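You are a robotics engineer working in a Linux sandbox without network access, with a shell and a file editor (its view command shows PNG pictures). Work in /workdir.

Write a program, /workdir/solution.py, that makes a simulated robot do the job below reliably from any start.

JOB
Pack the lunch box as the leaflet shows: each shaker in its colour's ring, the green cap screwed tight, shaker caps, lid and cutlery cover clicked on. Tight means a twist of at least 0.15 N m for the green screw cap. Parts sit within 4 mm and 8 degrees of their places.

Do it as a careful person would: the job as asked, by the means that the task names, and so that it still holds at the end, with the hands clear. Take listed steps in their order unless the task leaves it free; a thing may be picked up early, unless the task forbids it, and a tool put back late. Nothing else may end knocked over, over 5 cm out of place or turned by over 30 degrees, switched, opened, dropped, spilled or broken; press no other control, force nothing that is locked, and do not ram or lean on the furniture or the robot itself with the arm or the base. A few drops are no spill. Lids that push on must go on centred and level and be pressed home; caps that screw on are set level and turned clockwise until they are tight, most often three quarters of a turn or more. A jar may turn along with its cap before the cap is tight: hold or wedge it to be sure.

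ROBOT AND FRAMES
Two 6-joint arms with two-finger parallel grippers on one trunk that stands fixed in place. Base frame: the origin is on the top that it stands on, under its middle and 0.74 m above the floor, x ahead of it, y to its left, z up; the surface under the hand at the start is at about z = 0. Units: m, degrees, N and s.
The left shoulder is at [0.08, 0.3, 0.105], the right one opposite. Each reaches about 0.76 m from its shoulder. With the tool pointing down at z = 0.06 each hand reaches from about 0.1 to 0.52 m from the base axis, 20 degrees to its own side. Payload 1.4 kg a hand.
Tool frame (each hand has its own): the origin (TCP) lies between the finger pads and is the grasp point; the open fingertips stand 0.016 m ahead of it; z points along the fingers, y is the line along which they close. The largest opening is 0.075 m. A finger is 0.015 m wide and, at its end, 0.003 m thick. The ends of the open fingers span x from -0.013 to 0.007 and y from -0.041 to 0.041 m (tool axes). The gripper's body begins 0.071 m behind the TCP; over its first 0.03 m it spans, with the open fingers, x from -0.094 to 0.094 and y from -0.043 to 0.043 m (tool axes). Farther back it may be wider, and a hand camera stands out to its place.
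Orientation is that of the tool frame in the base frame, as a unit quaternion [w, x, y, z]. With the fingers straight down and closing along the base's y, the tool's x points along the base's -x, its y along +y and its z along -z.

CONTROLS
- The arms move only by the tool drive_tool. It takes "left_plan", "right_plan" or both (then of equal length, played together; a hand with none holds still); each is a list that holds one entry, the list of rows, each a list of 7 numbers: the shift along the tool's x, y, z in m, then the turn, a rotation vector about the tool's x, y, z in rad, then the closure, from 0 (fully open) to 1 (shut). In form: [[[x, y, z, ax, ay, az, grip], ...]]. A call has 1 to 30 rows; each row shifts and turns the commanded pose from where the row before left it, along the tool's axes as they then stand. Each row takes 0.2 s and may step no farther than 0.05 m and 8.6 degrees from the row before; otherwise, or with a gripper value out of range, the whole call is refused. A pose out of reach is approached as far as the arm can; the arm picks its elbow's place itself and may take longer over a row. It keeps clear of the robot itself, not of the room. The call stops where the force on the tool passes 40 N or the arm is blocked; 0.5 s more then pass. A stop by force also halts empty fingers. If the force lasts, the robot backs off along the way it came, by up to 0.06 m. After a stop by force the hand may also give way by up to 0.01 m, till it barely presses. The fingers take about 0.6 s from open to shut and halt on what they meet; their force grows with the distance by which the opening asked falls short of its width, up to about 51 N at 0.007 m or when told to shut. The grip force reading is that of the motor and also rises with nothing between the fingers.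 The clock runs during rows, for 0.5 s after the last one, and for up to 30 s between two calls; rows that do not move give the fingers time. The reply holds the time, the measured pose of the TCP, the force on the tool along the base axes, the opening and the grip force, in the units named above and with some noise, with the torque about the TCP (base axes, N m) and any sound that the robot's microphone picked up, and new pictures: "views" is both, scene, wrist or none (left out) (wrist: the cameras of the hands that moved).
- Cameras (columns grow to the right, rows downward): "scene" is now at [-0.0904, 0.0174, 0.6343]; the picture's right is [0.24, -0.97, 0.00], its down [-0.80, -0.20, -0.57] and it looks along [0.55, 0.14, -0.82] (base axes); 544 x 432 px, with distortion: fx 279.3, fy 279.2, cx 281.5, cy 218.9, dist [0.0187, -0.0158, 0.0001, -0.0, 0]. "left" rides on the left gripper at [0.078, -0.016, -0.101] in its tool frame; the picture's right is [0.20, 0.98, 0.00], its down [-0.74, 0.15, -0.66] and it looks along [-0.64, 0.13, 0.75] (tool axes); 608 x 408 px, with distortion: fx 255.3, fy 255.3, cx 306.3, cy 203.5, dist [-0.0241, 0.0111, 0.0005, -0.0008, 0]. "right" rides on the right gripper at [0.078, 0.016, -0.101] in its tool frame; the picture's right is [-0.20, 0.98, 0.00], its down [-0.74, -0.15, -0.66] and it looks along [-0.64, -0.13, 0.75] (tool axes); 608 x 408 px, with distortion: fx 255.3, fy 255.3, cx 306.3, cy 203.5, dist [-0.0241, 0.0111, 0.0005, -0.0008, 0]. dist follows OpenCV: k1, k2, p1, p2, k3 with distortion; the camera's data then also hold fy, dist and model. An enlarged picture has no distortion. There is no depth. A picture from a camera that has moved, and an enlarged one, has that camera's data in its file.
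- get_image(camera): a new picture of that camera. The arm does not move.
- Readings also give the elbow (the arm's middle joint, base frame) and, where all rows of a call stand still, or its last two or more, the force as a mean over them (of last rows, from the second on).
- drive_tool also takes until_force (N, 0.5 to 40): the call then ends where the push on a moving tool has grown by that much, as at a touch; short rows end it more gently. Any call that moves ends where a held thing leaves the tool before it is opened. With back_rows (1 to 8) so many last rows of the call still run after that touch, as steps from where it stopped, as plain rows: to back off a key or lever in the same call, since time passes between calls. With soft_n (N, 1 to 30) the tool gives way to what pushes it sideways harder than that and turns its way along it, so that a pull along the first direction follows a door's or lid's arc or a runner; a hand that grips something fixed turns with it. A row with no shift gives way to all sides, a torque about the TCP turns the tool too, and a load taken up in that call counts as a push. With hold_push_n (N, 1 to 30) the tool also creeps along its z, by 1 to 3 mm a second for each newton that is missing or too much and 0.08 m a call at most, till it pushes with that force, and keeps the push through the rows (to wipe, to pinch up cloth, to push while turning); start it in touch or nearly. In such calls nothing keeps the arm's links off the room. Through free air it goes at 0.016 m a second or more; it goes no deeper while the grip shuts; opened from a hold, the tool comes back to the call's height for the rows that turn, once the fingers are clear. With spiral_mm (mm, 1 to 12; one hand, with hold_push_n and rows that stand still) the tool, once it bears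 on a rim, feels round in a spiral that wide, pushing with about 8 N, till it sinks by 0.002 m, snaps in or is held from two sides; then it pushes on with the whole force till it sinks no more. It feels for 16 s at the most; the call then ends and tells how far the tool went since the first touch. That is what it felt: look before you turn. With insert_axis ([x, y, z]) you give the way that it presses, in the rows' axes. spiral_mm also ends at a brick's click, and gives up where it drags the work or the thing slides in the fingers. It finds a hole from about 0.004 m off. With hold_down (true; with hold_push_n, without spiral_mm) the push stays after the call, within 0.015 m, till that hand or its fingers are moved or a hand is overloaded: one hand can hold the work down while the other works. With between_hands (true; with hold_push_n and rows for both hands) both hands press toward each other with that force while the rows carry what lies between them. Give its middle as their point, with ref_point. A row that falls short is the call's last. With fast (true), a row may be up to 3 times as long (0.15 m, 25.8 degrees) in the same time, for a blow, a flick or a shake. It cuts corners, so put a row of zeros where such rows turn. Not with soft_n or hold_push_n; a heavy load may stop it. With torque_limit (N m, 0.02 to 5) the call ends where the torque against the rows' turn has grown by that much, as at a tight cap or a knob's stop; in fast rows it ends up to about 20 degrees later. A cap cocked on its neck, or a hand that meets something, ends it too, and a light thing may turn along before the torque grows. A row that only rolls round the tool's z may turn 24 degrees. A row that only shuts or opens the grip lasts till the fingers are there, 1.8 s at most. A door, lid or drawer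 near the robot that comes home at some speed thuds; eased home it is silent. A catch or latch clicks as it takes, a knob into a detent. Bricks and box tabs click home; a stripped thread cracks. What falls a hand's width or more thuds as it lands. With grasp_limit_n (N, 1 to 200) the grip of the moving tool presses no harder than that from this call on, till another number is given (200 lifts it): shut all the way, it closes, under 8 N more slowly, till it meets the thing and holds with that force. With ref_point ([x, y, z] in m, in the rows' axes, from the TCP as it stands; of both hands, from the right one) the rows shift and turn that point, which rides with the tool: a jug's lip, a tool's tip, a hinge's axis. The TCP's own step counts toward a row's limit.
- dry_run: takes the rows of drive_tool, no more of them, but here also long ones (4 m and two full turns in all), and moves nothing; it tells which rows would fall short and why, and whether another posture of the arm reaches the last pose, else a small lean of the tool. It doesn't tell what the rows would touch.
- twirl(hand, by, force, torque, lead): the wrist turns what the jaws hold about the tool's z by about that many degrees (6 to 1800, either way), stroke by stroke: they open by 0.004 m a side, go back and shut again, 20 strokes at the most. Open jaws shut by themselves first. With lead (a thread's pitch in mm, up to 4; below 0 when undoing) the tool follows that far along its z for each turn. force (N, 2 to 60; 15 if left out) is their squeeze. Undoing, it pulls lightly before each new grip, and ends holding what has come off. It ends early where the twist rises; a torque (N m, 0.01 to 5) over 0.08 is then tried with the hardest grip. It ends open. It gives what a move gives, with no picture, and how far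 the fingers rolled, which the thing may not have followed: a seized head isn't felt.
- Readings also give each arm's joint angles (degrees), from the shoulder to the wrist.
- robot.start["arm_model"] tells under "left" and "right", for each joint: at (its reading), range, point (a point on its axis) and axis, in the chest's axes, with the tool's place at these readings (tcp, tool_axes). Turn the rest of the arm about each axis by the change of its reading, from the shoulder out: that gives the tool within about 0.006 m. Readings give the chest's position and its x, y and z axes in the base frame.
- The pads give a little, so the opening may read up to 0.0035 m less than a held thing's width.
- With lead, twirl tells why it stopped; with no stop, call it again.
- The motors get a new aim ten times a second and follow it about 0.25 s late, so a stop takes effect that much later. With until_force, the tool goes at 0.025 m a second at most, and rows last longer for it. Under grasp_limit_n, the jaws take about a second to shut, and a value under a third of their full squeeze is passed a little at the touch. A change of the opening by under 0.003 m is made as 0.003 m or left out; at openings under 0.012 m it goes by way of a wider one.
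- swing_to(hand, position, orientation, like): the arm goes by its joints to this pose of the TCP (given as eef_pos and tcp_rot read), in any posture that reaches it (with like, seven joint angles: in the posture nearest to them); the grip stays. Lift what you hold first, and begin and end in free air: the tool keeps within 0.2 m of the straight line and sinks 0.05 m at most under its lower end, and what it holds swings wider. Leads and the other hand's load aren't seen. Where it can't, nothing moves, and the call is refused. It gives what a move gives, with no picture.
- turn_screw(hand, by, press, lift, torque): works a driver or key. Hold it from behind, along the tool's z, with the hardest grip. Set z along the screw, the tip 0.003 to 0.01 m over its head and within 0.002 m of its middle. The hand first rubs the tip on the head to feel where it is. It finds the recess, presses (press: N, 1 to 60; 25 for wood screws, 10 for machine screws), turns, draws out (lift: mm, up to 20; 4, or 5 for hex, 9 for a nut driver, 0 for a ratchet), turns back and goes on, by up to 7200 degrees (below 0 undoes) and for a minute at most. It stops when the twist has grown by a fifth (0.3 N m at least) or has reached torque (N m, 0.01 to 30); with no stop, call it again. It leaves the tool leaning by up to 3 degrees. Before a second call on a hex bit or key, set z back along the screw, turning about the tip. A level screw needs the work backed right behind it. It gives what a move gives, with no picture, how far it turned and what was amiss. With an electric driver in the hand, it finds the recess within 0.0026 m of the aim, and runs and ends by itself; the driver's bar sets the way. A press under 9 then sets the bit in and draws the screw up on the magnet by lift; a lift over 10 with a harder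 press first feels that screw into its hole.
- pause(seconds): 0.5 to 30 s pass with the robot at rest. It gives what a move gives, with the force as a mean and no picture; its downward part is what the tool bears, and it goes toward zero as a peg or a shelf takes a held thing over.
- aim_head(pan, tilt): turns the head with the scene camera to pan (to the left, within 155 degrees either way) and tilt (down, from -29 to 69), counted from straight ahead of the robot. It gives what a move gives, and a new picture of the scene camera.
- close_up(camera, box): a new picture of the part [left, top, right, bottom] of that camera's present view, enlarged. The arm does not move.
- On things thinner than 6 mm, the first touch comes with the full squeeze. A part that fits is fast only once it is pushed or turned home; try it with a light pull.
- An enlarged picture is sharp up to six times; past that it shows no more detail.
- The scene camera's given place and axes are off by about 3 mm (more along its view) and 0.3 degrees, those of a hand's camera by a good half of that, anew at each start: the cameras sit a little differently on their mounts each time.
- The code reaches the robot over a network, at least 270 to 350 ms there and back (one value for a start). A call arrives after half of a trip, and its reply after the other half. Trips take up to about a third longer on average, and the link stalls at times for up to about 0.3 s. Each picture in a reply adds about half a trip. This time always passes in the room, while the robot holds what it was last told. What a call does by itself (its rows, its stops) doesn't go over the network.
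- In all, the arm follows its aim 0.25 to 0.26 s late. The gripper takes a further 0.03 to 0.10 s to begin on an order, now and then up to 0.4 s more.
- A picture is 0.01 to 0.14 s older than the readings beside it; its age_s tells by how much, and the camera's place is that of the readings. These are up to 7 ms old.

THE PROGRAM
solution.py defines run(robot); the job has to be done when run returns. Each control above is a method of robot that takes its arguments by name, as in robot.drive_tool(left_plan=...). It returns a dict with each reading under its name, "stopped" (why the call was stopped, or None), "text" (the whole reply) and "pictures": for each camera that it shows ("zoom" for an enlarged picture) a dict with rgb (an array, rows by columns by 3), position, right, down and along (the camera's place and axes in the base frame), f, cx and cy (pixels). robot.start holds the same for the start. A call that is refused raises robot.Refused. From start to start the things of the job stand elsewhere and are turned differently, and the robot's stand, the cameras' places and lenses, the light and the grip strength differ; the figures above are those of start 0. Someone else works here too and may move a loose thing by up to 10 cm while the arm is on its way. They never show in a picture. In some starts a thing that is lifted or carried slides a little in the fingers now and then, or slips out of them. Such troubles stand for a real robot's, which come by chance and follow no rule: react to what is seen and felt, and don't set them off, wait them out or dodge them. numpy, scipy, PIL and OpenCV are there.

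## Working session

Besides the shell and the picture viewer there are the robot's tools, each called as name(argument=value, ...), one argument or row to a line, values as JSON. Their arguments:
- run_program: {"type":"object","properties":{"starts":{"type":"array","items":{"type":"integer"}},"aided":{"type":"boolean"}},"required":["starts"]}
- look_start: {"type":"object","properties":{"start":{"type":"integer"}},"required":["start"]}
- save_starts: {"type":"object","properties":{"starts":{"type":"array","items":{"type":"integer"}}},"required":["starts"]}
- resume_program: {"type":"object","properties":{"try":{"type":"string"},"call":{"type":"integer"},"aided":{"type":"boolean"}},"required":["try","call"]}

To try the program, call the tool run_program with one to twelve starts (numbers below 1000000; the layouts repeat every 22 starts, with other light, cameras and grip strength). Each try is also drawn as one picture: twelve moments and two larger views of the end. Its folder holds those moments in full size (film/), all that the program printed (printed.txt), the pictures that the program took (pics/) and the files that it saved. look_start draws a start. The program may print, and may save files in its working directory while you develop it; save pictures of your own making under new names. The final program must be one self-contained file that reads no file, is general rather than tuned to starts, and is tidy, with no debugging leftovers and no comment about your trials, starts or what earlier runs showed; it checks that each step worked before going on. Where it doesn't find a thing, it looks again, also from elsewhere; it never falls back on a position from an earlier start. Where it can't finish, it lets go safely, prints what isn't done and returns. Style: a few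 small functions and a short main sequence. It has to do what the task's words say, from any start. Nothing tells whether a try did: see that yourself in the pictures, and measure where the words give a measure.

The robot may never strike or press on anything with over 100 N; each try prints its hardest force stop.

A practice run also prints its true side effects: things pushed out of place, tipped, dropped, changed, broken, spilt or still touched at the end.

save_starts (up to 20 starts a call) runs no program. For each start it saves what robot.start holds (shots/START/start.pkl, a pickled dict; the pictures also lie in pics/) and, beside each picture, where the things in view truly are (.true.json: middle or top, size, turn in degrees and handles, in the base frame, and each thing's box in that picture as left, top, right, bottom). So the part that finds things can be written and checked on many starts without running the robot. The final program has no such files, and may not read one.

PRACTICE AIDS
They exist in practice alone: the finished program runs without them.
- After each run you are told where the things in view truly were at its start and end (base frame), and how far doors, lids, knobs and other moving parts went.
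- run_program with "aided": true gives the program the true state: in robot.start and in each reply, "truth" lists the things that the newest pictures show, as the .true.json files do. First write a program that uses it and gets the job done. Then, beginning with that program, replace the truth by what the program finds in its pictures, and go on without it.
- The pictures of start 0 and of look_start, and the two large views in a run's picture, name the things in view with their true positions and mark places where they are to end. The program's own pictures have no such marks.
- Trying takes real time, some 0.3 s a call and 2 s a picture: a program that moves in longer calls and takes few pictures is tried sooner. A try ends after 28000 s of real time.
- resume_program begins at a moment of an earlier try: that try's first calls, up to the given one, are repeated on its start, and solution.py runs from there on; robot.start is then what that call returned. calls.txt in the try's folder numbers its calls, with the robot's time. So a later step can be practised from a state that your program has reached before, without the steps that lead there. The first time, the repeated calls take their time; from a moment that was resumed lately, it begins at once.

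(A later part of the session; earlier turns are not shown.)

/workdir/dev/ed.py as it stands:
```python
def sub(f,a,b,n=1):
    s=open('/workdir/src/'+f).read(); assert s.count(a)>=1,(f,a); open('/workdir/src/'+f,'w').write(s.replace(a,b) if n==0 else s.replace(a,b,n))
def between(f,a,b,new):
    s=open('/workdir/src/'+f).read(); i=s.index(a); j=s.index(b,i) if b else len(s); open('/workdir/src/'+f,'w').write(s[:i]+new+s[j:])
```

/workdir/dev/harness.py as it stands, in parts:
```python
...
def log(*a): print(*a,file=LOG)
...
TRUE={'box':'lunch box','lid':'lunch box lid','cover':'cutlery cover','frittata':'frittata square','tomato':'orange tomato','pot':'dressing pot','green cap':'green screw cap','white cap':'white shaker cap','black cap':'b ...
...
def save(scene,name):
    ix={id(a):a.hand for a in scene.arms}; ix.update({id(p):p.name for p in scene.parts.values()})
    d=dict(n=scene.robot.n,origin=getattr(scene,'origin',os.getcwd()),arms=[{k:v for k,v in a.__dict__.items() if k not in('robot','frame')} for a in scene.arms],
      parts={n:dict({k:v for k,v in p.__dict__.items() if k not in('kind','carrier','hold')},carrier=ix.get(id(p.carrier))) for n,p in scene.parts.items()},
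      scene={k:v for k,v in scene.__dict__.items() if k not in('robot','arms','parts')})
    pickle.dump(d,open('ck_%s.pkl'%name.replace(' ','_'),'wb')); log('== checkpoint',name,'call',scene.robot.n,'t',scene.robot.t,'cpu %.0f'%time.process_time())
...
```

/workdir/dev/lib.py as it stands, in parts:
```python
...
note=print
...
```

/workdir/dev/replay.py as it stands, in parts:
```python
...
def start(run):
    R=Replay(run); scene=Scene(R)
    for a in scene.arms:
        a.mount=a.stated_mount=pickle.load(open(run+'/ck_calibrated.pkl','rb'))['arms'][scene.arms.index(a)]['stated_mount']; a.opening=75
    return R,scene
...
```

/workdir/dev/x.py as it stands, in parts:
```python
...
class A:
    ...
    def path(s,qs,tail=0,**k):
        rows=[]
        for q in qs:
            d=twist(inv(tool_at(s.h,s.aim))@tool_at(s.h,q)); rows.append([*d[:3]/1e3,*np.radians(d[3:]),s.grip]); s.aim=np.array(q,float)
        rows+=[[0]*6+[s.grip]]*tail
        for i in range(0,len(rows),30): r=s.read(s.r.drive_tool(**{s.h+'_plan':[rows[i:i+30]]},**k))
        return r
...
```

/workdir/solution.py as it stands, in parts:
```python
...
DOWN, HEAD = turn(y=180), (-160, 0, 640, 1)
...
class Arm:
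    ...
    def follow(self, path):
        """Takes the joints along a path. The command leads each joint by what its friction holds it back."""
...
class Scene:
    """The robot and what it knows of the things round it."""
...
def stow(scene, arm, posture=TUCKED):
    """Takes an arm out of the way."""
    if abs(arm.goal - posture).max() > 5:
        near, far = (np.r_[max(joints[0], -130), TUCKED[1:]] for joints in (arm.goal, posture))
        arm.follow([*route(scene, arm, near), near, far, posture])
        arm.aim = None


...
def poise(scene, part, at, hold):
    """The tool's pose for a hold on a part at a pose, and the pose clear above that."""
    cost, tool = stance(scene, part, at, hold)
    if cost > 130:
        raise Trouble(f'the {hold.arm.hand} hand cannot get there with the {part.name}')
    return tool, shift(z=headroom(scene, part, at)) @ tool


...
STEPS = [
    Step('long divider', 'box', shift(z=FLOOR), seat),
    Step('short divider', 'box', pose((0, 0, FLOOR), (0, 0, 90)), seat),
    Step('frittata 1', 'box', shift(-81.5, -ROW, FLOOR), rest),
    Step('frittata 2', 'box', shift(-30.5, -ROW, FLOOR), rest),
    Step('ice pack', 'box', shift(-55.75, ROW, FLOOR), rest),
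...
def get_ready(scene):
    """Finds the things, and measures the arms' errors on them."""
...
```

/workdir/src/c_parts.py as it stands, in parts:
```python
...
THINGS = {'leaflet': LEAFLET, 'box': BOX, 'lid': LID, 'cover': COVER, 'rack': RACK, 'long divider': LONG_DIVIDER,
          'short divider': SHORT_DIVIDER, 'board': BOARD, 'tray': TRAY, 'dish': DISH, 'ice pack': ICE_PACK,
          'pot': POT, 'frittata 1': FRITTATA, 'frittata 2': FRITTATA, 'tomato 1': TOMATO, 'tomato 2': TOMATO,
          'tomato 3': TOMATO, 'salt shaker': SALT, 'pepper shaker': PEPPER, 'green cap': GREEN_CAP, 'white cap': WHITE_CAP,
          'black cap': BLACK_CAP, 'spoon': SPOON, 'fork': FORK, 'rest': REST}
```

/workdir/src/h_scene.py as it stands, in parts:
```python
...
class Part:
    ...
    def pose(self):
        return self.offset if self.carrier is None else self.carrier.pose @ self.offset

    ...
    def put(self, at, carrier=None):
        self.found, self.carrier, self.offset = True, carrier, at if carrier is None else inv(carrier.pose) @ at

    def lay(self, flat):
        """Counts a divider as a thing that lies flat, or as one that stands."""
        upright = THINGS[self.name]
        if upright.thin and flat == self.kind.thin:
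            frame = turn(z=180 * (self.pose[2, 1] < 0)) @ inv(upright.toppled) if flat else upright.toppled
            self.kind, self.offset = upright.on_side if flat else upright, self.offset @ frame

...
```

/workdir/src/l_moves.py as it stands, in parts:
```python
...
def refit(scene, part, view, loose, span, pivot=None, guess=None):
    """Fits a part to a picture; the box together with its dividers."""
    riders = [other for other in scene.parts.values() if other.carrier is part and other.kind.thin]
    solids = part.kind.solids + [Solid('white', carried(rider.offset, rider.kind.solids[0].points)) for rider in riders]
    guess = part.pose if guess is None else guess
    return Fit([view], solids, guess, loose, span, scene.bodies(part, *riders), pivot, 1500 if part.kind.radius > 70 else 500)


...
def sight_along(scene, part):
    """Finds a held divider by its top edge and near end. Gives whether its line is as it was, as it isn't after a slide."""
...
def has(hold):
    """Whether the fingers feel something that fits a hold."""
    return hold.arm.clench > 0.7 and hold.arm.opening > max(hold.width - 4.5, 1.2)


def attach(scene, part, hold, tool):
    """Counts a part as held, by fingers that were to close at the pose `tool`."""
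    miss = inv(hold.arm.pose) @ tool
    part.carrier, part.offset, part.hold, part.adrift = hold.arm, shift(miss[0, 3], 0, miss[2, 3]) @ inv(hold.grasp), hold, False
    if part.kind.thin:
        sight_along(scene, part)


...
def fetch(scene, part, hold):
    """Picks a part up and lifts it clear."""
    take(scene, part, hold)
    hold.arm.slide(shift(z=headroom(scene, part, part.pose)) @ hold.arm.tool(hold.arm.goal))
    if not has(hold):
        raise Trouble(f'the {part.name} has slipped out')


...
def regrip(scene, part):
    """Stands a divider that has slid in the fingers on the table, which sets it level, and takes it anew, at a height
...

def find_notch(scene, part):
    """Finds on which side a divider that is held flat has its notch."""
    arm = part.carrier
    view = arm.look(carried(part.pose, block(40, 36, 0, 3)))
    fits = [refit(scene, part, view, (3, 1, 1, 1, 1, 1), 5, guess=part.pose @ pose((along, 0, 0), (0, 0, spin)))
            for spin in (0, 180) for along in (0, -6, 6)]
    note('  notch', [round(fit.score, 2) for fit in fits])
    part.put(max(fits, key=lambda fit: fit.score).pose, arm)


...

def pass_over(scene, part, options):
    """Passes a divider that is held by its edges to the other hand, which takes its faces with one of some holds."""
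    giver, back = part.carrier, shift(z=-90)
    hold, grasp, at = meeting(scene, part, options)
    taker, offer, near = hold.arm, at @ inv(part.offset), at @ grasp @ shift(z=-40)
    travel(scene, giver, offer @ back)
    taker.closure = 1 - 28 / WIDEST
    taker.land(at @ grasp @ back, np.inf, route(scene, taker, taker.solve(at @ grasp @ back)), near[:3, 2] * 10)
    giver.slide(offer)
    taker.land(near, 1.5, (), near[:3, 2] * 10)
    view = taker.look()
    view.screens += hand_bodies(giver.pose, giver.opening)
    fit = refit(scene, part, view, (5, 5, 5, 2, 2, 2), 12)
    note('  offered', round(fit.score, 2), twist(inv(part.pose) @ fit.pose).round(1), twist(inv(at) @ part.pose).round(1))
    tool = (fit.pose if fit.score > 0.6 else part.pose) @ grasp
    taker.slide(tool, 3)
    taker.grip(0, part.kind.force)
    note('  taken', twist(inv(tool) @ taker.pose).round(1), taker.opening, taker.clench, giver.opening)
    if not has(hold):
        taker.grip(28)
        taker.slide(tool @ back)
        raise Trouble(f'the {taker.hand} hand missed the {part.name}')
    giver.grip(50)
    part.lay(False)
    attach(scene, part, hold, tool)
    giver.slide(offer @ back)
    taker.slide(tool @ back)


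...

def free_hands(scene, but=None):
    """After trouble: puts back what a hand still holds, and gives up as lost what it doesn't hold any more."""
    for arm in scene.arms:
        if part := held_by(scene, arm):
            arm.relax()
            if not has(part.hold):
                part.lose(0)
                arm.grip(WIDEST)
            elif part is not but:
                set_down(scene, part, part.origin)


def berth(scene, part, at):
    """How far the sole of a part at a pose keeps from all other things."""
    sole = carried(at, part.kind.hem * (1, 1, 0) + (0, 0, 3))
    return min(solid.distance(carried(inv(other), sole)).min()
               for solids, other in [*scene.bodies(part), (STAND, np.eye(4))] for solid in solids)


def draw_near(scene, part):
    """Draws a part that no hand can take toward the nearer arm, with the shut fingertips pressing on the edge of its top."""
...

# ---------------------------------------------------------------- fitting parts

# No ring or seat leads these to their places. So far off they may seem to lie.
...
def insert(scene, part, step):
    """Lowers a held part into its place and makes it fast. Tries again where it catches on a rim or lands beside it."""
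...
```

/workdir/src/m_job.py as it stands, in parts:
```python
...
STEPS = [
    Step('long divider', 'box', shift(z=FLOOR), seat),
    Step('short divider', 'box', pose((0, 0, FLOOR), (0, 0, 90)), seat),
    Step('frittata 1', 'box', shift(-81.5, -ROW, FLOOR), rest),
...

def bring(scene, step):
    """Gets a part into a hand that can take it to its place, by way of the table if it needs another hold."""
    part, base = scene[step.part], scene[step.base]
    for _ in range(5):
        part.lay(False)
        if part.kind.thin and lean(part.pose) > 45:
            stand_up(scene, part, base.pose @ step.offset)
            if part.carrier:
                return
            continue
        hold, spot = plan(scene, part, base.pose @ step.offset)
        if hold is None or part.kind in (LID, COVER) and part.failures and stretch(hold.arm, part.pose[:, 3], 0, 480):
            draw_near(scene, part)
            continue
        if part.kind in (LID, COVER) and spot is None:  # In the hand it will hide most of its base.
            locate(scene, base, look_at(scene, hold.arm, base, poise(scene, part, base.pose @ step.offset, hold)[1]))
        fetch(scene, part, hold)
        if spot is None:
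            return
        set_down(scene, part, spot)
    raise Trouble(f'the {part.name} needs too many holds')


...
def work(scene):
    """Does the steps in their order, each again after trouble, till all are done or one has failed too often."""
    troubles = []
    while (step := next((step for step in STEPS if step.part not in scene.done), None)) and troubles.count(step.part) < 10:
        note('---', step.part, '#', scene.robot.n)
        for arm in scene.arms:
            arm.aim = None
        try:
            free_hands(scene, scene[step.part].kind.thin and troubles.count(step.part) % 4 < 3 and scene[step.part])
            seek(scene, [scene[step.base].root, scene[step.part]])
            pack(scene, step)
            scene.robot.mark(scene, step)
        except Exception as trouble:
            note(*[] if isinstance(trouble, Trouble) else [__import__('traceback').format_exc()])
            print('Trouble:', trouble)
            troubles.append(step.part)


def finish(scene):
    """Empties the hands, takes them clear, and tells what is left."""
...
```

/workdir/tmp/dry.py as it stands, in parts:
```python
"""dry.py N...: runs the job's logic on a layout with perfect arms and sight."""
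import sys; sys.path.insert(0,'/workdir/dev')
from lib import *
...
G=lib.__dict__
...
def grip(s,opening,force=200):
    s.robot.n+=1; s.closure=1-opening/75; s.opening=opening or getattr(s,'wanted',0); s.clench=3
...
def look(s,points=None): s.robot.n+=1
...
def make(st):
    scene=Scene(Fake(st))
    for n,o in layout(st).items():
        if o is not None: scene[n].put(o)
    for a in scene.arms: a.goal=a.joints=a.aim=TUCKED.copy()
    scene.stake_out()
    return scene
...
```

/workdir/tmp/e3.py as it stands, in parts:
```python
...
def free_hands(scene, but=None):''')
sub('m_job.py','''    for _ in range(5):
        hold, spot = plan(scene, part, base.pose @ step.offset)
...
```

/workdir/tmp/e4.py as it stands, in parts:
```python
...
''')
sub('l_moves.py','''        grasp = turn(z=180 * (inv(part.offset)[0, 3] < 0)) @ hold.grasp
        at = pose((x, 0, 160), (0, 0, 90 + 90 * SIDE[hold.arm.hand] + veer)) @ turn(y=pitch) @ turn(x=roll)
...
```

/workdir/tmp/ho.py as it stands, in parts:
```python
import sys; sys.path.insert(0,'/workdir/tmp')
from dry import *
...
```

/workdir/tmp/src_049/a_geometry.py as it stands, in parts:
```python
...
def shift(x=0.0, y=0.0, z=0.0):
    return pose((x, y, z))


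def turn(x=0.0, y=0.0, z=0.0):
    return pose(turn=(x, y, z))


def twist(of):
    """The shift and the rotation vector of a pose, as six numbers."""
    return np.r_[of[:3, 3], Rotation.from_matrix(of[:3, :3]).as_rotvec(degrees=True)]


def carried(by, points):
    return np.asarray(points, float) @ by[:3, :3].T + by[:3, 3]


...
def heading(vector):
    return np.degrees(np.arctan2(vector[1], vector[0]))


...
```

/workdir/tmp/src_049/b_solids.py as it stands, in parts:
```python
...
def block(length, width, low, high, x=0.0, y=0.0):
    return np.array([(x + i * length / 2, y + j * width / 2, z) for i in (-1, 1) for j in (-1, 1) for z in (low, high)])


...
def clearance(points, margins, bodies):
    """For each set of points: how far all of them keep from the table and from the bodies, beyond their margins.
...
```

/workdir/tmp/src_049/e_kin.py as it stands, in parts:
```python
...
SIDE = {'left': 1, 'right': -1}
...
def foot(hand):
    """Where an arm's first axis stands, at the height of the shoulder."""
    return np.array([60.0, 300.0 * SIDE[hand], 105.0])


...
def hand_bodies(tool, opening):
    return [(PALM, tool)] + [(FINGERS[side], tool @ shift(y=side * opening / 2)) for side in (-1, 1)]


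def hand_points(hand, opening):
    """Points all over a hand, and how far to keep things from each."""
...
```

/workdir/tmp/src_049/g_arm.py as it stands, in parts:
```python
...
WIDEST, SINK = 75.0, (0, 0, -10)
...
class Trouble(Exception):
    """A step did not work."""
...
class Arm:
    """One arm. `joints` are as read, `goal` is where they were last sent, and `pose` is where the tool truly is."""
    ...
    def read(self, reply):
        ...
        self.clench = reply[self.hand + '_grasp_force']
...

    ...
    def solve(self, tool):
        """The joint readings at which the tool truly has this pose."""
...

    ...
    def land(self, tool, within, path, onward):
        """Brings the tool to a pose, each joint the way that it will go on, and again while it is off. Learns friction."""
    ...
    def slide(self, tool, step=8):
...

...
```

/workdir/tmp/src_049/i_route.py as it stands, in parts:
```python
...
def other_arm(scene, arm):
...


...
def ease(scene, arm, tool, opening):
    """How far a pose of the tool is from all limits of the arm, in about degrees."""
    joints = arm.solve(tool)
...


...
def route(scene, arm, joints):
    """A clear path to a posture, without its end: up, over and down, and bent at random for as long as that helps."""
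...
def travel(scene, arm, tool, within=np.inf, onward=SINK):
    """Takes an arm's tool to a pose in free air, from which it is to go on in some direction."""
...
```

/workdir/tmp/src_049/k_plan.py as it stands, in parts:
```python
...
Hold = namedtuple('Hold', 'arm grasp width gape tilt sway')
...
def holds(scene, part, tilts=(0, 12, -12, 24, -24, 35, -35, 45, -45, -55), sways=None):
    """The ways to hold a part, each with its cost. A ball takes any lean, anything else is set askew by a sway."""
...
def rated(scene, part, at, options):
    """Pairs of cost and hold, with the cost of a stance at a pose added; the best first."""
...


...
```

```bash
cd /workdir; cat > tmp/e5.py <<'EOF'
import sys; sys.path.insert(0,'/workdir/dev')
from ed import *
between('l_moves.py','def find_notch(scene, part):','def free_hands(','')
sub('l_moves.py','''# ---------------------------------------------------------------- fitting parts
''','''# ---------------------------------------------------------------- a divider that has fallen flat

def fetch_flat(scene, part, target):
    """Picks it up by its edges, rather with the hand that is farther from its target, and finds its notched side."""
    part.lay(True)
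    near = min(scene.arms, key=lambda arm: norm(target[:3, 3] - foot(arm.hand)))
    takes = rated(scene, part, part.steady, ((cost + 10 * (hold.arm is near), hold) for cost, hold in holds(scene, part)))
    if not takes:
        return draw_near(scene, part)
    note('flat', takes[0][1].arm.hand, takes[0][1].tilt, round(takes[0][0], 1), twist(part.pose).round())
    fetch(scene, part, takes[0][1])
    view = part.carrier.look(carried(part.pose, block(40, 36, 0, 3)))
    fits = [refit(scene, part, view, (3, 1, 1, 1, 1, 1), 5, guess=part.pose @ pose((along, 0, 0), (0, 0, spin)))
            for spin in (0, 180) for along in (0, -6, 6)]
    note('  notch', [round(float(fit.score), 2) for fit in fits])
    part.put(max(fits, key=lambda fit: fit.score).pose, part.carrier)


def meeting(scene, part, options):
    """Where a held part can best pass to the other hand: one of some holds for that hand, and the part's pose."""
    giver, held, found = part.carrier, inv(part.offset), []
    for rank, hold in enumerate(options):
        points, margins = hand_points(hold.arm.hand, hold.gape)
        gap = clearance(carried(shift(z=500) @ hold.grasp, points)[None], margins, hand_bodies(shift(z=500) @ held, giver.opening))[0]
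        up, across = -(held + hold.grasp)[:3, 2], (held - hold.grasp)[:3, 2] * SIDE[hold.arm.hand]
        axes = Rotation.align_vectors([(0, 0, 1), (0, 1, 0)], [up, across])[0].as_rotvec(degrees=True)
        for x, veer, pitch, roll in product((190, 240, 290), range(-45, 46, 15), range(-30, 31, 15), (-12, 12)):
            at = pose((x, 0, 180), (0, 0, veer)) @ pose(turn=(roll, pitch, 0)) @ pose(turn=axes) @ shift(*-(held + hold.grasp)[:3, 3] / 2)
            spare = min(gap - 4, *(ease(scene, arm, at @ tool @ shift(z=back), 40)
                                   for arm, tool in ((giver, held), (hold.arm, hold.grasp)) for back in (0, -80)))
            found += [(min(spare, 14) - (abs(pitch) + abs(veer)) / 20 - rank, hold, at)] * bool(spare > 2)
    if not found:
        raise Trouble(f'the hands cannot meet with the {part.name}')
    note('  meeting', round(max(option[0] for option in found)), len(found))
    return max(found, key=lambda option: option[0])[1:]


def pass_over(scene, part, options):
    """Passes a held part to the other hand. Each hand comes along its fingers from its own side."""
    hold, at = meeting(scene, part, options)
    giver, taker, back = part.carrier, hold.arm, shift(z=-80)
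    offer, tool = at @ inv(part.offset), at @ hold.grasp
    travel(scene, giver, offer @ back)
    taker.closure = 1 - hold.gape / WIDEST
    taker.land(tool @ back, np.inf, route(scene, taker, taker.solve(tool @ back)), 10 * tool[:3, 2])
    giver.slide(offer)
    taker.land(tool @ shift(z=-40), 1.5, (), 10 * tool[:3, 2])
    view = taker.look()
    view.screens += hand_bodies(giver.pose, giver.opening)
    fit = refit(scene, part, view, (4, 4, 4, 2, 2, 2), 12)
    note('  offered', round(fit.score, 2), twist(inv(part.pose) @ fit.pose).round(1), twist(inv(at) @ part.pose).round(1))
    tool = (fit.pose if fit.score > 0.6 else part.pose) @ hold.grasp
    taker.slide(tool, 3)
    taker.grip(0, 50)
    note('  taken', twist(inv(tool) @ taker.pose).round(1), taker.opening, taker.clench, giver.opening)
    if not has(hold):
        taker.grip(hold.gape)
        taker.slide(tool @ back)
        raise Trouble(f'the {taker.hand} hand missed the {part.name}')
    giver.grip(giver.opening + 16)
    attach(scene, part, hold, tool)
    giver.slide(offer @ back)
    taker.slide(tool @ back)


def stand_up(scene, part, target):
    """Passes it from hand to hand, first by its end if need be, till one that can get to its target has it from the top."""
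    part.lay(False)
    gives = [hold for _, hold in rated(scene, part, target, holds(scene, part))]
    part.lay(True)
    taker, frame = other_arm(scene, part.carrier), THINGS[part.name].toppled
    if all(hold.arm is not taker for hold in gives[:6]):
        end = -np.sign(inv(part.offset)[0, 3])
        grasp = frame @ pose((end * (part.kind.half - 5), 0, 18), (0, 0, 90 + 90 * end)) @ turn(y=90)
        pass_over(scene, part, [Hold(taker, grasp, 3, 28, 0, 0)])
    frame = frame @ turn(z=180 * (inv(part.offset)[0, 3] < 0))
    gives = [hold for hold in gives if hold.arm is not part.carrier][:4]
    pass_over(scene, part, [hold._replace(grasp=frame @ hold.grasp, gape=28) for hold in gives])
    part.hold = next(hold for hold in gives if hold.tilt == part.hold.tilt)
    part.kind, part.offset = THINGS[part.name], part.offset @ frame
    sight_along(scene, part)
    regrip(scene, part)


# ---------------------------------------------------------------- fitting parts
''')
sub('m_job.py','''            stand_up(scene, part, base.pose @ step.offset)
            if part.carrier:
''','''            fetch_flat(scene, part, base.pose @ step.offset)
            if part.carrier:
''')
sub('m_job.py','''        bring(scene, step)
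    insert(''','''        bring(scene, step)
    if part.kind is not THINGS[part.name]:
        stand_up(scene, part, base.pose @ step.offset)
    insert(''')
sub('m_job.py','free_hands(scene, scene[step.part].kind.thin and','free_hands(scene, THINGS[step.part].thin and')
EOF
python3 tmp/e5.py; cat > tmp/dryflat.py <<'EOF'
import sys; sys.path.insert(0,'/workdir/tmp')
import dry
from dry import *
rng=np.random.default_rng(int(sys.argv[1]))
class F:
    def __init__(s,scene,part,view,*a,guess=None): s.score=rng.random()*.1; s.pose=guess if guess is not None and abs(twist(inv(part.pose)@guess)[0])<1 else part.pose
G.update(refit=F)
class V_:
    def __init__(s): s.screens=[]
Arm.look=lambda s,p=None:V_()
def settle(s,tool,soft=False):
    s.slide(shift(z=max(0,-tool[2,3]+14 if tool[2,3]<5 else 0))@tool); return s.pose[2,3]-tool[2,3]
Arm.settle=settle
_pr=G['note']
def pr2(*a):
    if a and a[0] in('flat','  meeting','  regrip'): dry.out.append(' '.join(map(str,a[:4 if a[0]!='  regrip' else 1])))
    elif a and 'Traceback' in str(a[0]): print(a[0][-500:]); os._exit(0)
    else: _pr(*a)
G['note']=G['print']=pr2
_po=pass_over
def po(scene,part,options):
    options[0].arm.wanted=3; _po(scene,part,options)
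G['pass_over']=po
G['STEPS'][2:]=[]
for st in map(int,sys.argv[2:]):
    dry.out=[]; scene=make(st); t=time.time()
    for n in ('long divider','short divider'):
        p=scene[n]; p.lay(True); r=scene['rack'].pose
        S=[pose((*r[:2,3]+rng.normal(0,70,2),0),(0,0,heading(r[:,0])+rng.normal(0,25))) for _ in range(400)]
        S=[s for s in S if berth(scene,p,s)>4]; p.put(S[0]); p.lay(False); p.adrift=True
    work(scene); finish(scene)
    print(st,'%.0fs'%(time.time()-t),' '.join(dry.out),flush=True)
EOF
(python3 -u tmp/dryflat.py 1 0 1 2 3 4 5 6 7 8 9 10 > tmp/df1.txt 2>&1 &  python3 -u tmp/dryflat.py 2 11 12 13 14 15 16 17 18 19 20 21 > tmp/df2.txt 2>&1; wait); cat tmp/df1.txt tmp/df2.txt | sed 's/  */ /g' | cut -c1-260 | head -30
```

```text
Traceback (most recent call last):
 File "/workdir/tmp/dryflat.py", line 30, in <module>
 S=[s for s in S if berth(scene,p,s)>4]; p.put(S[0]); p.lay(False); p.adrift=True
 ~^^^
IndexError: list index out of range
Traceback (most recent call last):
 File "/workdir/tmp/dryflat.py", line 30, in <module>
 S=[s for s in S if berth(scene,p,s)>4]; p.put(S[0]); p.lay(False); p.adrift=True
 ~^^^
IndexError: list index out of range
```

```bash
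cd /workdir; python3 - <<'EOF'
s=open('tmp/dryflat.py').read()
s=s.replace("S=[pose((*r[:2,3]+rng.normal(0,70,2),0),(0,0,heading(r[:,0])+rng.normal(0,25))) for _ in range(400)]","S=(pose((*r[:2,3]+rng.normal(0,60+k/20,2),0),(0,0,rng.random()*180)) for k in range(4000))")
s=s.replace("S=[s for s in S if berth(scene,p,s)>4]; p.put(S[0])","p.put(next(s for s in S if 150<s[0,3]<480 and berth(scene,p,s)>2))")
open('tmp/dryflat.py','w').write(s)
EOF
(python3 -u tmp/dryflat.py 1 0 1 2 3 4 5 6 7 8 9 10 > tmp/df1.txt 2>&1 &  python3 -u tmp/dryflat.py 2 11 12 13 14 15 16 17 18 19 20 21 > tmp/df2.txt 2>&1; wait); cat tmp/df1.txt tmp/df2.txt | sed 's/  */ /g' | cut -c1-260 | head -30
```

```text
0 4s flat left 0 10.7 meeting 13 52 regrip flat left 12 86.2 meeting 13 22 meeting 14 251 regrip
1 4s flat left 45 49.7 meeting 14 59 regrip flat left 24 17.3 meeting 12 15 meeting 14 251 regrip
tand_up(scene, part, base.pose @ step.offset)
 ~~~~~~~~^^^^^^^^^^^^^^^^^^^^^^^^^^^^^^^^^^^^^^
 File "/workdir/src/l_moves.py", line 564, in stand_up
 pass_over(scene, part, [hold._replace(grasp=frame @ hold.grasp, gape=28) for hold in gives])
 ~~~~~~~~~^^^^^^^^^^^^^^^^^^^^^^^^^^^^^^^^^^^^^^^^^^^^^^^^^^^^^^^^^^^^^^^^^^^^^^^^^^^^^^^^^^^
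 File "/workdir/tmp/dryflat.py", line 22, in po
 options[0].arm.wanted=3; _po(scene,part,options)
 ~~~~~~~^^^
IndexError: list index out of range

11 4s flat right 24 19.8 meeting 12 110 regrip flat left 0 10.7 meeting 14 155 regrip
12 4s flat left 12 60.1 meeting 12 18 meeting 13 170 regrip flat left 0 10.7 meeting 12 30 meeting 14 251 regrip
13 4s flat left 0 10.7 meeting 12 24 meeting 13 164 regrip flat left 0 10.8 meeting 12 30 meeting 14 251 regrip
14 4s flat left 0 10.7 meeting 13 52 meeting 13 81 regrip flat left 24 88.9 meeting 12 15 meeting 14 251 regrip
15 4s flat left -12 16.6 meeting 12 21 meeting 13 170 regrip flat left 0 10.8 meeting 12 29 meeting 14 257 regrip
16 4s flat left 0 10.7 meeting 13 52 meeting 13 164 regrip flat left 0 12.6 meeting 12 30 meeting 14 251 regrip
17 5s flat left 0 93.4 meeting 12 24 meeting 13 170 regrip flat left 0 10.7 meeting 12 30 meeting 14 197 regrip
18 4s flat right 0 1.3 meeting 12 70 regrip flat left 12 11.9 meeting 13 32 regrip
19 3s flat left 0 10.7 meeting 12 101 regrip flat left 0 10.7 meeting 12 54 regrip
20 4s flat left 12 11.5 meeting 12 18 meeting 13 164 regrip flat left 0 10.7 meeting 12 30 meeting 14 251 regrip
21 36s !!Trouble: no hand can get at the long divider | longD inf NoneNone !!Trouble: no hand can get at the long divider | longD inf NoneNone !!Trouble: no hand can get at the long divider | longD inf NoneNone !!Trouble: no hand can get at the long divider | 
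```

```bash
cd /workdir; cat > dev/inject.py <<'EOF'
"""Practice only: opens the fingers once on the way for some parts, to try the recovery code."""
import sys; sys.path.insert(0,'/workdir/dev')
from harness import *
KEEP=('long divider','short divider'); DROP=KEEP; CAP=700
@main
def run(R):
    R.cap=CAP
    scene=R.scene=Scene(R); G['STEPS'][:]=[s for s in STEPS if s.part in KEEP]
    rng=np.random.default_rng(int(abs(R.start['left_eef_pos'][0])*1e4)+int(R.start['right_eef_pos'][2]*1e4)*7); left=set(DROP); _aim=G['aim_at']
    def aim(scene,part,step):
        if part.name in left:
            left.discard(part.name); arm=part.carrier; stow(scene,other_arm(scene,arm))
            tool,above=poise(scene,part,scene[step.base].pose@step.offset,part.hold); j=arm.solve(above)
            way=[arm.goal,*route(scene,arm,j),j]; P=np.concatenate([np.linspace(a,b,int(abs(b-a).max()/3)+2)[1:] for a,b in zip(way,way[1:])])
            share=rng.random()**1.3; n=int(share*len(P))
            if n: arm.follow(list(P[:n]))
            arm.closure=max(1-(part.hold.width+20)/75,0); arm.follow(list(P[n:n+3]))
            log('INJECT',part.name,round(share,2),twist(part.pose).round())
            R.aim_head(pan=heading(part.pose[:,3]-HEAD),tilt=58); nm=TRUE.get(part.name,part.name)
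            log('  LIES',[(np.round(1000*np.array(t['centre'])),t['yaw'],t['tilt'],t['foot_top_z']) for t in R.fresh.get(nm,[])]); arm.aim=None
            raise Trouble('opened on purpose')
        return _aim(scene,part,step)
    G['aim_at']=aim
    get_ready(scene); save(scene,'calibrated')
    work(scene); finish(scene)
EOF
cp dev/inject.py solution.py
```

```text
(no output)
```

run_program(
  starts=[0,1,2,5,11,16,18,19],
  aided=true,
)

```text
start 0: the program ran to its end; ended at 1854 s after 700 calls; force stops 0; side effects: none; picture: runs/052_start0/film.png
truly, at the start (base frame, m): lunch box middle [0.305, 0.249, 0.021], turned -97.0 degrees; long divider middle [0.486, 0.246, 0.024], turned -85.0 degrees; short divider middle [0.442, 0.242, 0.024], turned -85.0 degrees; ice pack middle [0.428, -0.124, 0.018], turned -92.0 degrees; frittata square middle [0.173, 0.139, 0.015], turned 85.0 degrees; frittata square middle [0.542, -0.154, 0.015], turned -13.0 degrees; orange tomato middle [0.558, -0.073, 0.012], turned -99.0 degrees; orange tomato middle [0.595, -0.019, 0.012], turned -143.0 degrees; orange tomato middle [0.414, 0.068, 0.018], turned 116.0 degrees; dressing pot middle [0.128, -0.135, 0.022], turned -170.0 degrees; salt shaker middle [0.121, 0.18, 0.022], turned -119.0 degrees; pepper shaker middle [0.278, 0.008, 0.022], turned 177.0 degrees; travel fork middle [0.421, 0.471, 0.016], turned -118.0 degrees; travel spoon middle [0.468, 0.446, 0.016], turned -118.0 degrees; green screw cap middle [0.248, -0.052, 0.008], turned 171.0 degrees; white shaker cap middle [0.099, 0.098, 0.006], turned -153.0 degrees
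truly, at the end (base frame, m): lunch box middle [0.305, 0.249, 0.021], turned -97.0 degrees; long divider middle [0.281, 0.236, 0.026], turned -100.0 degrees; short divider middle [0.441, 0.242, 0.024], turned -84.0 degrees; ice pack middle [0.428, -0.124, 0.018], turned -92.0 degrees; frittata square middle [0.173, 0.139, 0.015], turned 85.0 degrees; frittata square middle [0.542, -0.154, 0.015], turned -13.0 degrees; orange tomato middle [0.558, -0.073, 0.012], turned -99.0 degrees; orange tomato middle [0.414, 0.068, 0.018], turned 116.0 degrees; dressing pot middle [0.128, -0.135, 0.022], turned -170.0 degrees; salt shaker middle [0.121, 0.18, 0.022], turned -119.0 degrees; pepper shaker middle [0.278, 0.008, 0.022], turned 177.0 degrees; travel fork middle [0.421, 0.471, 0.016], turned -118.0 degrees; travel spoon middle [0.468, 0.446, 0.016], turned -118.0 degrees; green screw cap middle [0.248, -0.052, 0.008], turned 171.0 degrees; white shaker cap middle [0.099, 0.098, 0.006], turned -153.0 degrees; black shaker cap middle [0.36, -0.158, 0.006], turned 3.0 degrees
*path, *(joints - sense * back for back in (1.5, 1.5, 0.9, 0.5, 0.2, 0))])
    ~~~~~~~~~~~^^^^^^^^^^^^^^^^^^^^^^^^^^^^^^^^^^^^^^^^^^^^^^^^^^^^^^^^^^^^^^^^^^^^^^^^^^^^
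  File "/workdir/src/g_arm.py", line 131, in follow
    self.command(aims)
    ~~~~~~~~~~~~^^^^^^
  File "/workdir/src/g_arm.py", line 104, in command
    reply = self.robot.drive_tool(**{self.hand + '_plan': [rows[first:first + 30]]}, grasp_limit_n=self.squeeze)
  File "/workdir/dev/harness.py", line 26, in f
    if s.n>s.cap: raise KeyboardInterrupt('cap')
                  ^^^^^^^^^^^^^^^^^^^^^^^^^^^^^^
KeyboardInterrupt: cap

calls 701 t 1854.0 cpu 94 MB 508

start 1: the program ran to its end; ended at 731 s after 333 calls; force stops 0; side effects: none; picture: runs/052_start1/film.png
truly, at the start (base frame, m): lunch box middle [0.306, 0.266, 0.021], turned -87.0 degrees; long divider middle [0.487, 0.261, 0.024], turned -100.0 degrees; short divider middle [0.443, 0.268, 0.024], turned -100.0 degrees; ice pack middle [0.302, -0.003, 0.018], turned -110.0 degrees; frittata square middle [0.251, 0.101, 0.015], turned 41.0 degrees; frittata square middle [0.355, -0.144, 0.015], turned -114.0 degrees; orange tomato middle [0.418, 0.142, 0.012], turned -32.0 degrees; orange tomato middle [0.484, 0.101, 0.018], turned -19.0 degrees; orange tomato middle [0.375, -0.027, 0.018], turned -167.0 degrees; dressing pot middle [0.086, 0.125, 0.022], turned 34.0 degrees; salt shaker middle [0.285, -0.127, 0.022], turned 106.0 degrees; pepper shaker middle [0.183, 0.112, 0.022], turned -82.0 degrees; travel fork middle [0.411, 0.468, 0.016], turned -91.0 degrees; travel spoon middle [0.464, 0.467, 0.016], turned -91.0 degrees; green screw cap middle [0.135, -0.139, 0.008], turned 99.0 degrees; white shaker cap middle [0.539, -0.104, 0.006], turned -162.0 degrees
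truly, at the end (base frame, m): lunch box middle [0.306, 0.263, 0.021], turned -87.0 degrees; long divider middle [0.306, 0.263, 0.022], turned -87.0 degrees; short divider middle [0.305, 0.263, 0.022], turned -177.0 degrees; ice pack middle [0.302, -0.003, 0.018], turned -110.0 degrees; frittata square middle [0.251, 0.101, 0.015], turned 41.0 degrees; frittata square middle [0.355, -0.144, 0.015], turned -114.0 degrees; orange tomato middle [0.418, 0.142, 0.012], turned -32.0 degrees; orange tomato middle [0.484, 0.101, 0.018], turned -19.0 degrees; orange tomato middle [0.375, -0.027, 0.018], turned -167.0 degrees; dressing pot middle [0.086, 0.125, 0.022], turned 34.0 degrees; salt shaker middle [0.285, -0.127, 0.022], turned 106.0 degrees; pepper shaker middle [0.183, 0.112, 0.022], turned -82.0 degrees; travel fork middle [0.411, 0.468, 0.016], turned -91.0 degrees; travel spoon middle [0.464, 0.467, 0.016], turned -91.0 degrees; green screw cap middle [0.135, -0.139, 0.008], turned 99.0 degrees; white shaker cap middle [0.539, -0.104, 0.006], turned -162.0 degrees
calls 333 t 730.4 cpu 33 MB 311

start 2: the program ran to its end; ended at 726 s after 339 calls; force stops 0; side effects: none; picture: runs/052_start2/film.png
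truly, at the start (base frame, m): lunch box middle [0.235, 0.328, 0.021], turned 179.0 degrees; long divider middle [0.453, 0.25, 0.024], turned -94.0 degrees; short divider middle [0.409, 0.253, 0.024], turned -94.0 degrees; ice pack middle [0.256, 0.108, 0.018], turned -172.0 degrees; frittata square middle [0.41, 0.077, 0.021], turned 55.0 degrees; frittata square middle [0.448, -0.128, 0.015], turned -24.0 degrees; orange tomato middle [0.301, -0.075, 0.012], turned 170.0 degrees; orange tomato middle [0.41, -0.034, 0.018], turned 26.0 degrees; orange tomato middle [0.228, -0.035, 0.012], turned -118.0 degrees; dressing pot middle [0.104, -0.038, 0.022], turned -5.0 degrees; salt shaker middle [0.18, 0.171, 0.022], turned 127.0 degrees; pepper shaker middle [0.335, 0.188, 0.022], turned -166.0 degrees; travel fork middle [0.374, 0.486, 0.016], turned -54.0 degrees; travel spoon middle [0.416, 0.517, 0.016], turned -54.0 degrees; green screw cap middle [0.304, 0.027, 0.008], turned -95.0 degrees; white shaker cap middle [0.09, 0.139, 0.006], turned 111.0 degrees
truly, at the end (base frame, m): lunch box middle [0.235, 0.328, 0.021], turned 179.0 degrees; long divider middle [0.433, 0.253, 0.036], turned -93.0 degrees; short divider middle [0.186, 0.004, 0.008], turned -134.0 degrees; ice pack middle [0.256, 0.108, 0.018], turned -172.0 degrees; frittata square middle [0.41, 0.077, 0.021], turned 55.0 degrees; frittata square middle [0.448, -0.128, 0.015], turned -24.0 degrees; orange tomato middle [0.301, -0.075, 0.012], turned 170.0 degrees; orange tomato middle [0.41, -0.034, 0.018], turned 26.0 degrees; orange tomato middle [0.228, -0.035, 0.012], turned -118.0 degrees; dressing pot middle [0.104, -0.038, 0.022], turned -5.0 degrees; salt shaker middle [0.18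, 0.171, 0.022], turned 127.0 degrees; pepper shaker middle [0.335, 0.188, 0.022], turned -166.0 degrees; travel fork middle [0.374, 0.486, 0.016], turned -54.0 degrees; travel spoon middle [0.416, 0.517, 0.016], turned -54.0 degrees; green screw cap middle [0.304, 0.027, 0.008], turned -95.0 degrees; white shaker cap middle [0.09, 0.139, 0.006], turned 111.0 degrees
calls 339 t 726.2 cpu 42 MB 309

start 5: the program ran to its end; ended at 819 s after 368 calls; force stops 0; side effects: none; picture: runs/052_start5/film.png
truly, at the start (base frame, m): lunch box middle [0.243, 0.207, 0.021], turned 177.0 degrees; long divider middle [0.453, 0.167, 0.024], turned -108.0 degrees; short divider middle [0.411, 0.181, 0.024], turned -108.0 degrees; ice pack middle [0.181, -0.206, 0.018], turned 17.0 degrees; frittata square middle [0.39, -0.093, 0.021], turned -72.0 degrees; frittata square middle [0.28, 0.02, 0.015], turned -88.0 degrees; orange tomato middle [0.331, -0.074, 0.012], turned 92.0 degrees; orange tomato middle [0.322, -0.122, 0.012], turned -72.0 degrees; orange tomato middle [0.105, -0.084, 0.012], turned 172.0 degrees; dressing pot middle [0.35, -0.192, 0.022], turned 160.0 degrees; salt shaker middle [0.226, 0.005, 0.022], turned 175.0 degrees; pepper shaker middle [0.245, -0.049, 0.022], turned -59.0 degrees; travel fork middle [0.352, 0.407, 0.016], turned -122.0 degrees; travel spoon middle [0.396, 0.379, 0.016], turned -122.0 degrees; green screw cap middle [0.356, 0.049, 0.008], turned 171.0 degrees; white shaker cap middle [0.434, -0.218, 0.006], turned 10.0 degrees
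truly, at the end (base frame, m): lunch box middle [0.24, 0.206, 0.021], turned 177.0 degrees; long divider middle [0.241, 0.205, 0.022], turned -4.0 degrees; short divider middle [0.241, 0.205, 0.022], turned 86.0 degrees; ice pack middle [0.181, -0.206, 0.018], turned 17.0 degrees; frittata square middle [0.39, -0.093, 0.021], turned -72.0 degrees; frittata square middle [0.28, 0.02, 0.015], turned -88.0 degrees; orange tomato middle [0.331, -0.074, 0.012], turned 92.0 degrees; orange tomato middle [0.322, -0.122, 0.012], turned -72.0 degrees; orange tomato middle [0.105, -0.084, 0.012], turned 172.0 degrees; dressing pot middle [0.35, -0.192, 0.022], turned 160.0 degrees; salt shaker middle [0.226, 0.005, 0.022], turned 175.0 degrees; pepper shaker middle [0.245, -0.049, 0.022], turned -59.0 degrees; travel fork middle [0.352, 0.407, 0.016], turned -122.0 degrees; travel spoon middle [0.396, 0.379, 0.016], turned -122.0 degrees; green screw cap middle [0.356, 0.049, 0.008], turned 171.0 degrees; white shaker cap middle [0.434, -0.218, 0.006], turned 10.0 degrees
calls 368 t 818.4 cpu 38 MB 310

start 11: the program ran to its end; ended at 1063 s after 519 calls; force stops 0; side effects: none; picture: runs/052_start11/film.png
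truly, at the start (base frame, m): lunch box middle [0.305, 0.039, 0.021], turned -93.0 degrees; long divider middle [0.492, 0.08, 0.024], turned -85.0 degrees; short divider middle [0.448, 0.076, 0.024], turned -85.0 degrees; ice pack middle [0.13, -0.087, 0.018], turned 91.0 degrees; frittata square middle [0.233, -0.154, 0.015], turned 39.0 degrees; frittata square middle [0.371, -0.177, 0.021], turned 88.0 degrees; orange tomato middle [0.616, -0.272, 0.012], turned 40.0 degrees; orange tomato middle [0.286, -0.221, 0.012], turned 77.0 degrees; orange tomato middle [0.418, -0.24, 0.018], turned 146.0 degrees; dressing pot middle [0.152, 0.072, 0.022], turned 98.0 degrees; salt shaker middle [0.315, -0.134, 0.022], turned 76.0 degrees; pepper shaker middle [0.55, -0.279, 0.022], turned -56.0 degrees; travel fork middle [0.429, 0.279, 0.016], turned -92.0 degrees; travel spoon middle [0.482, 0.278, 0.016], turned -92.0 degrees; green screw cap middle [0.202, -0.31, 0.008], turned 2.0 degrees; white shaker cap middle [0.269, -0.321, 0.006], turned 24.0 degrees
truly, at the end (base frame, m): lunch box middle [0.305, 0.034, 0.021], turned -92.0 degrees; long divider middle [0.306, 0.034, 0.022], turned -92.0 degrees; short divider middle [0.276, -0.004, 0.009], turned -91.0 degrees; ice pack middle [0.13, -0.087, 0.018], turned 91.0 degrees; frittata square middle [0.233, -0.154, 0.015], turned 39.0 degrees; frittata square middle [0.371, -0.177, 0.021], turned 88.0 degrees; orange tomato middle [0.616, -0.272, 0.012], turned 40.0 degrees; orange tomato middle [0.286, -0.221, 0.012], turned 77.0 degrees; orange tomato middle [0.418, -0.24, 0.018], turned 146.0 degrees; dressing pot middle [0.152, 0.072, 0.022], turned 98.0 degrees; salt shaker middle [0.315, -0.134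, 0.022], turned 76.0 degrees; pepper shaker middle [0.55, -0.279, 0.022], turned -56.0 degrees; travel fork middle [0.429, 0.279, 0.016], turned -92.0 degrees; travel spoon middle [0.482, 0.278, 0.016], turned -92.0 degrees; green screw cap middle [0.202, -0.31, 0.008], turned 2.0 degrees; white shaker cap middle [0.269, -0.321, 0.006], turned 24.0 degrees
calls 519 t 1062.7 cpu 81 MB 320

start 16: the program ran to its end; ended at 800 s after 376 calls; force stops 0; side effects: none; picture: runs/052_start16/film.png
truly, at the start (base frame, m): lunch box middle [0.201, 0.517, 0.021], turned -90.0 degrees; long divider middle [0.369, 0.505, 0.024], turned -90.0 degrees; short divider middle [0.325, 0.505, 0.024], turned -90.0 degrees; ice pack middle [0.205, 0.255, 0.018], turned 4.0 degrees; frittata square middle [0.423, 0.111, 0.015], turned 38.0 degrees; frittata square middle [0.204, 0.17, 0.015], turned 155.0 degrees; orange tomato middle [0.309, 0.356, 0.012], turned 144.0 degrees; orange tomato middle [0.472, 0.286, 0.012], turned 107.0 degrees; orange tomato middle [0.288, 0.209, 0.018], turned 68.0 degrees; salt shaker middle [-0.044, 0.152, 0.022], turned -130.0 degrees; pepper shaker middle [0.013, 0.45, 0.022], turned 163.0 degrees; travel fork middle [0.268, 0.735, 0.016], turned -105.0 degrees; travel spoon middle [0.319, 0.722, 0.016], turned -105.0 degrees; green screw cap middle [-0.039, 0.259, 0.008], turned -74.0 degrees; white shaker cap middle [-0.045, 0.422, 0.006], turned 89.0 degrees; black shaker cap middle [0.115, 0.161, 0.006], turned -20.0 degrees
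truly, at the end (base frame, m): lunch box middle [0.201, 0.517, 0.021], turned -90.0 degrees; long divider middle [0.201, 0.517, 0.022], turned -90.0 degrees; short divider middle [0.327, 0.505, 0.024], turned -90.0 degrees; ice pack middle [0.205, 0.255, 0.018], turned 4.0 degrees; frittata square middle [0.423, 0.111, 0.015], turned 38.0 degrees; frittata square middle [0.204, 0.17, 0.015], turned 155.0 degrees; orange tomato middle [0.309, 0.356, 0.012], turned 144.0 degrees; orange tomato middle [0.472, 0.286, 0.012], turned 107.0 degrees; orange tomato middle [0.288, 0.209, 0.018], turned 68.0 degrees; dressing pot middle [0.172, 0.349, 0.022], turned -154.0 degrees; salt shaker middle [-0.044, 0.152, 0.022], turned -130.0 degrees; pepper shaker middle [0.013, 0.45, 0.022], turned 163.0 degrees; travel fork middle [0.268, 0.735, 0.016], turned -105.0 degrees; travel spoon middle [0.319, 0.722, 0.016], turned -105.0 degrees; green screw cap middle [-0.039, 0.259, 0.008], turned -74.0 degrees; white shaker cap middle [-0.045, 0.422, 0.006], turned 89.0 degrees
calls 376 t 799.8 cpu 58 MB 348

start 18: the program ran to its end; ended at 1327 s after 588 calls; force stops 0; side effects: none; picture: runs/052_start18/film.png
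truly, at the start (base frame, m): lunch box middle [0.295, 0.193, 0.021], turned -92.0 degrees; long divider middle [0.489, 0.166, 0.024], turned -82.0 degrees; short divider middle [0.446, 0.16, 0.024], turned -82.0 degrees; ice pack middle [0.069, 0.138, 0.018], turned 163.0 degrees; frittata square middle [0.462, -0.159, 0.021], turned -57.0 degrees; frittata square middle [0.396, 0.026, 0.015], turned -103.0 degrees; orange tomato middle [0.074, -0.066, 0.012], turned 169.0 degrees; orange tomato middle [0.339, -0.24, 0.012], turned -149.0 degrees; orange tomato middle [0.392, -0.168, 0.018], turned -160.0 degrees; dressing pot middle [0.294, -0.132, 0.022], turned -131.0 degrees; salt shaker middle [0.178, -0.065, 0.022], turned -109.0 degrees; pepper shaker middle [0.098, -0.129, 0.022], turned -171.0 degrees; travel fork middle [0.415, 0.422, 0.016], turned -95.0 degrees; travel spoon middle [0.468, 0.418, 0.016], turned -95.0 degrees; green screw cap middle [0.182, -0.207, 0.008], turned -3.0 degrees; white shaker cap middle [0.464, -0.25, 0.006], turned -19.0 degrees
truly, at the end (base frame, m): lunch box middle [0.295, 0.194, 0.021], turned -92.0 degrees; long divider middle [0.295, 0.194, 0.022], turned -92.0 degrees; short divider middle [0.374, 0.211, 0.042], turned -7.0 degrees; ice pack middle [0.069, 0.138, 0.018], turned 163.0 degrees; frittata square middle [0.462, -0.159, 0.021], turned -57.0 degrees; frittata square middle [0.396, 0.026, 0.015], turned -103.0 degrees; orange tomato middle [0.074, -0.066, 0.012], turned 169.0 degrees; orange tomato middle [0.339, -0.24, 0.012], turned -149.0 degrees; orange tomato middle [0.392, -0.168, 0.018], turned -160.0 degrees; dressing pot middle [0.294, -0.132, 0.022], turned -131.0 degrees; salt shaker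 middle [0.178, -0.065, 0.022], turned -109.0 degrees; pepper shaker middle [0.098, -0.129, 0.022], turned -171.0 degrees; travel fork middle [0.415, 0.422, 0.016], turned -95.0 degrees; travel spoon middle [0.468, 0.418, 0.016], turned -95.0 degrees; green screw cap middle [0.182, -0.207, 0.008], turned -3.0 degrees; white shaker cap middle [0.464, -0.25, 0.006], turned -19.0 degrees
calls 588 t 1327.0 cpu 72 MB 449

start 19: the program ran to its end; ended at 1753 s after 700 calls; force stops 0; side effects: none; picture: runs/052_start19/film.png
truly, at the start (base frame, m): lunch box middle [0.31, 0.164, 0.021], turned -84.0 degrees; long divider middle [0.487, 0.118, 0.024], turned -94.0 degrees; short divider middle [0.443, 0.121, 0.024], turned -94.0 degrees; ice pack middle [0.251, -0.02, 0.018], turned -86.0 degrees; frittata square middle [0.444, -0.24, 0.015], turned -13.0 degrees; frittata square middle [0.418, -0.133, 0.021], turned -24.0 degrees; orange tomato middle [0.212, -0.101, 0.012], turned -89.0 degrees; orange tomato middle [0.616, -0.157, 0.012], turned 74.0 degrees; orange tomato middle [0.157, -0.056, 0.012], turned 95.0 degrees; dressing pot middle [0.165, 0.094, 0.022], turned -169.0 degrees; salt shaker middle [0.33, 0.009, 0.022], turned -83.0 degrees; pepper shaker middle [0.188, -0.269, 0.022], turned 17.0 degrees; travel fork middle [0.402, 0.424, 0.016], turned -98.0 degrees; travel spoon middle [0.455, 0.417, 0.016], turned -98.0 degrees; green screw cap middle [0.132, 0.028, 0.008], turned 17.0 degrees; white shaker cap middle [0.277, -0.109, 0.006], turned 126.0 degrees
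truly, at the end (base frame, m): lunch box middle [0.31, 0.164, 0.021], turned -84.0 degrees; long divider middle [0.182, 0.049, 0.026], turned -19.0 degrees; short divider middle [0.175, 0.023, 0.029], turned 34.0 degrees; ice pack middle [0.251, -0.02, 0.018], turned -86.0 degrees; frittata square middle [0.444, -0.24, 0.015], turned -13.0 degrees; frittata square middle [0.418, -0.133, 0.021], turned -24.0 degrees; orange tomato middle [0.212, -0.101, 0.012], turned -89.0 degrees; orange tomato middle [0.616, -0.157, 0.012], turned 74.0 degrees; orange tomato middle [0.157, -0.056, 0.012], turned 95.0 degrees; dressing pot middle [0.163, 0.095, 0.022], turned -168.0 degrees; salt shaker middle [0.33, 0.009, 0.022], turned -83.0 degrees; pepper shaker middle [0.188, -0.269, 0.022], turned 17.0 degrees; travel fork middle [0.402, 0.424, 0.016], turned -98.0 degrees; travel spoon middle [0.455, 0.417, 0.016], turned -98.0 degrees; green screw cap middle [0.132, 0.028, 0.008], turned 17.0 degrees; white shaker cap middle [0.277, -0.109, 0.006], turned 126.0 degrees
^^^^^^^^^^^^^^^^^
  File "/workdir/src/l_moves.py", line 219, in seek
    comb(scene, missing(), views)
    ~~~~^^^^^^^^^^^^^^^^^^^^^^^^^
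  File "/workdir/src/l_moves.py", line 203, in comb
    views.append(arm.look())
                 ~~~~~~~~^^
  File "/workdir/src/g_arm.py", line 197, in look
    view = View(self.robot.get_image(camera=self.hand)['pictures'][self.hand])
                ~~~~~~~~~~~~~~~~~~~~^^^^^^^^^^^^^^^^^^
  File "/workdir/dev/harness.py", line 26, in f
    if s.n>s.cap: raise KeyboardInterrupt('cap')
                  ^^^^^^^^^^^^^^^^^^^^^^^^^^^^^^
KeyboardInterrupt: cap

calls 701 t 1752.5 cpu 88 MB 508
```

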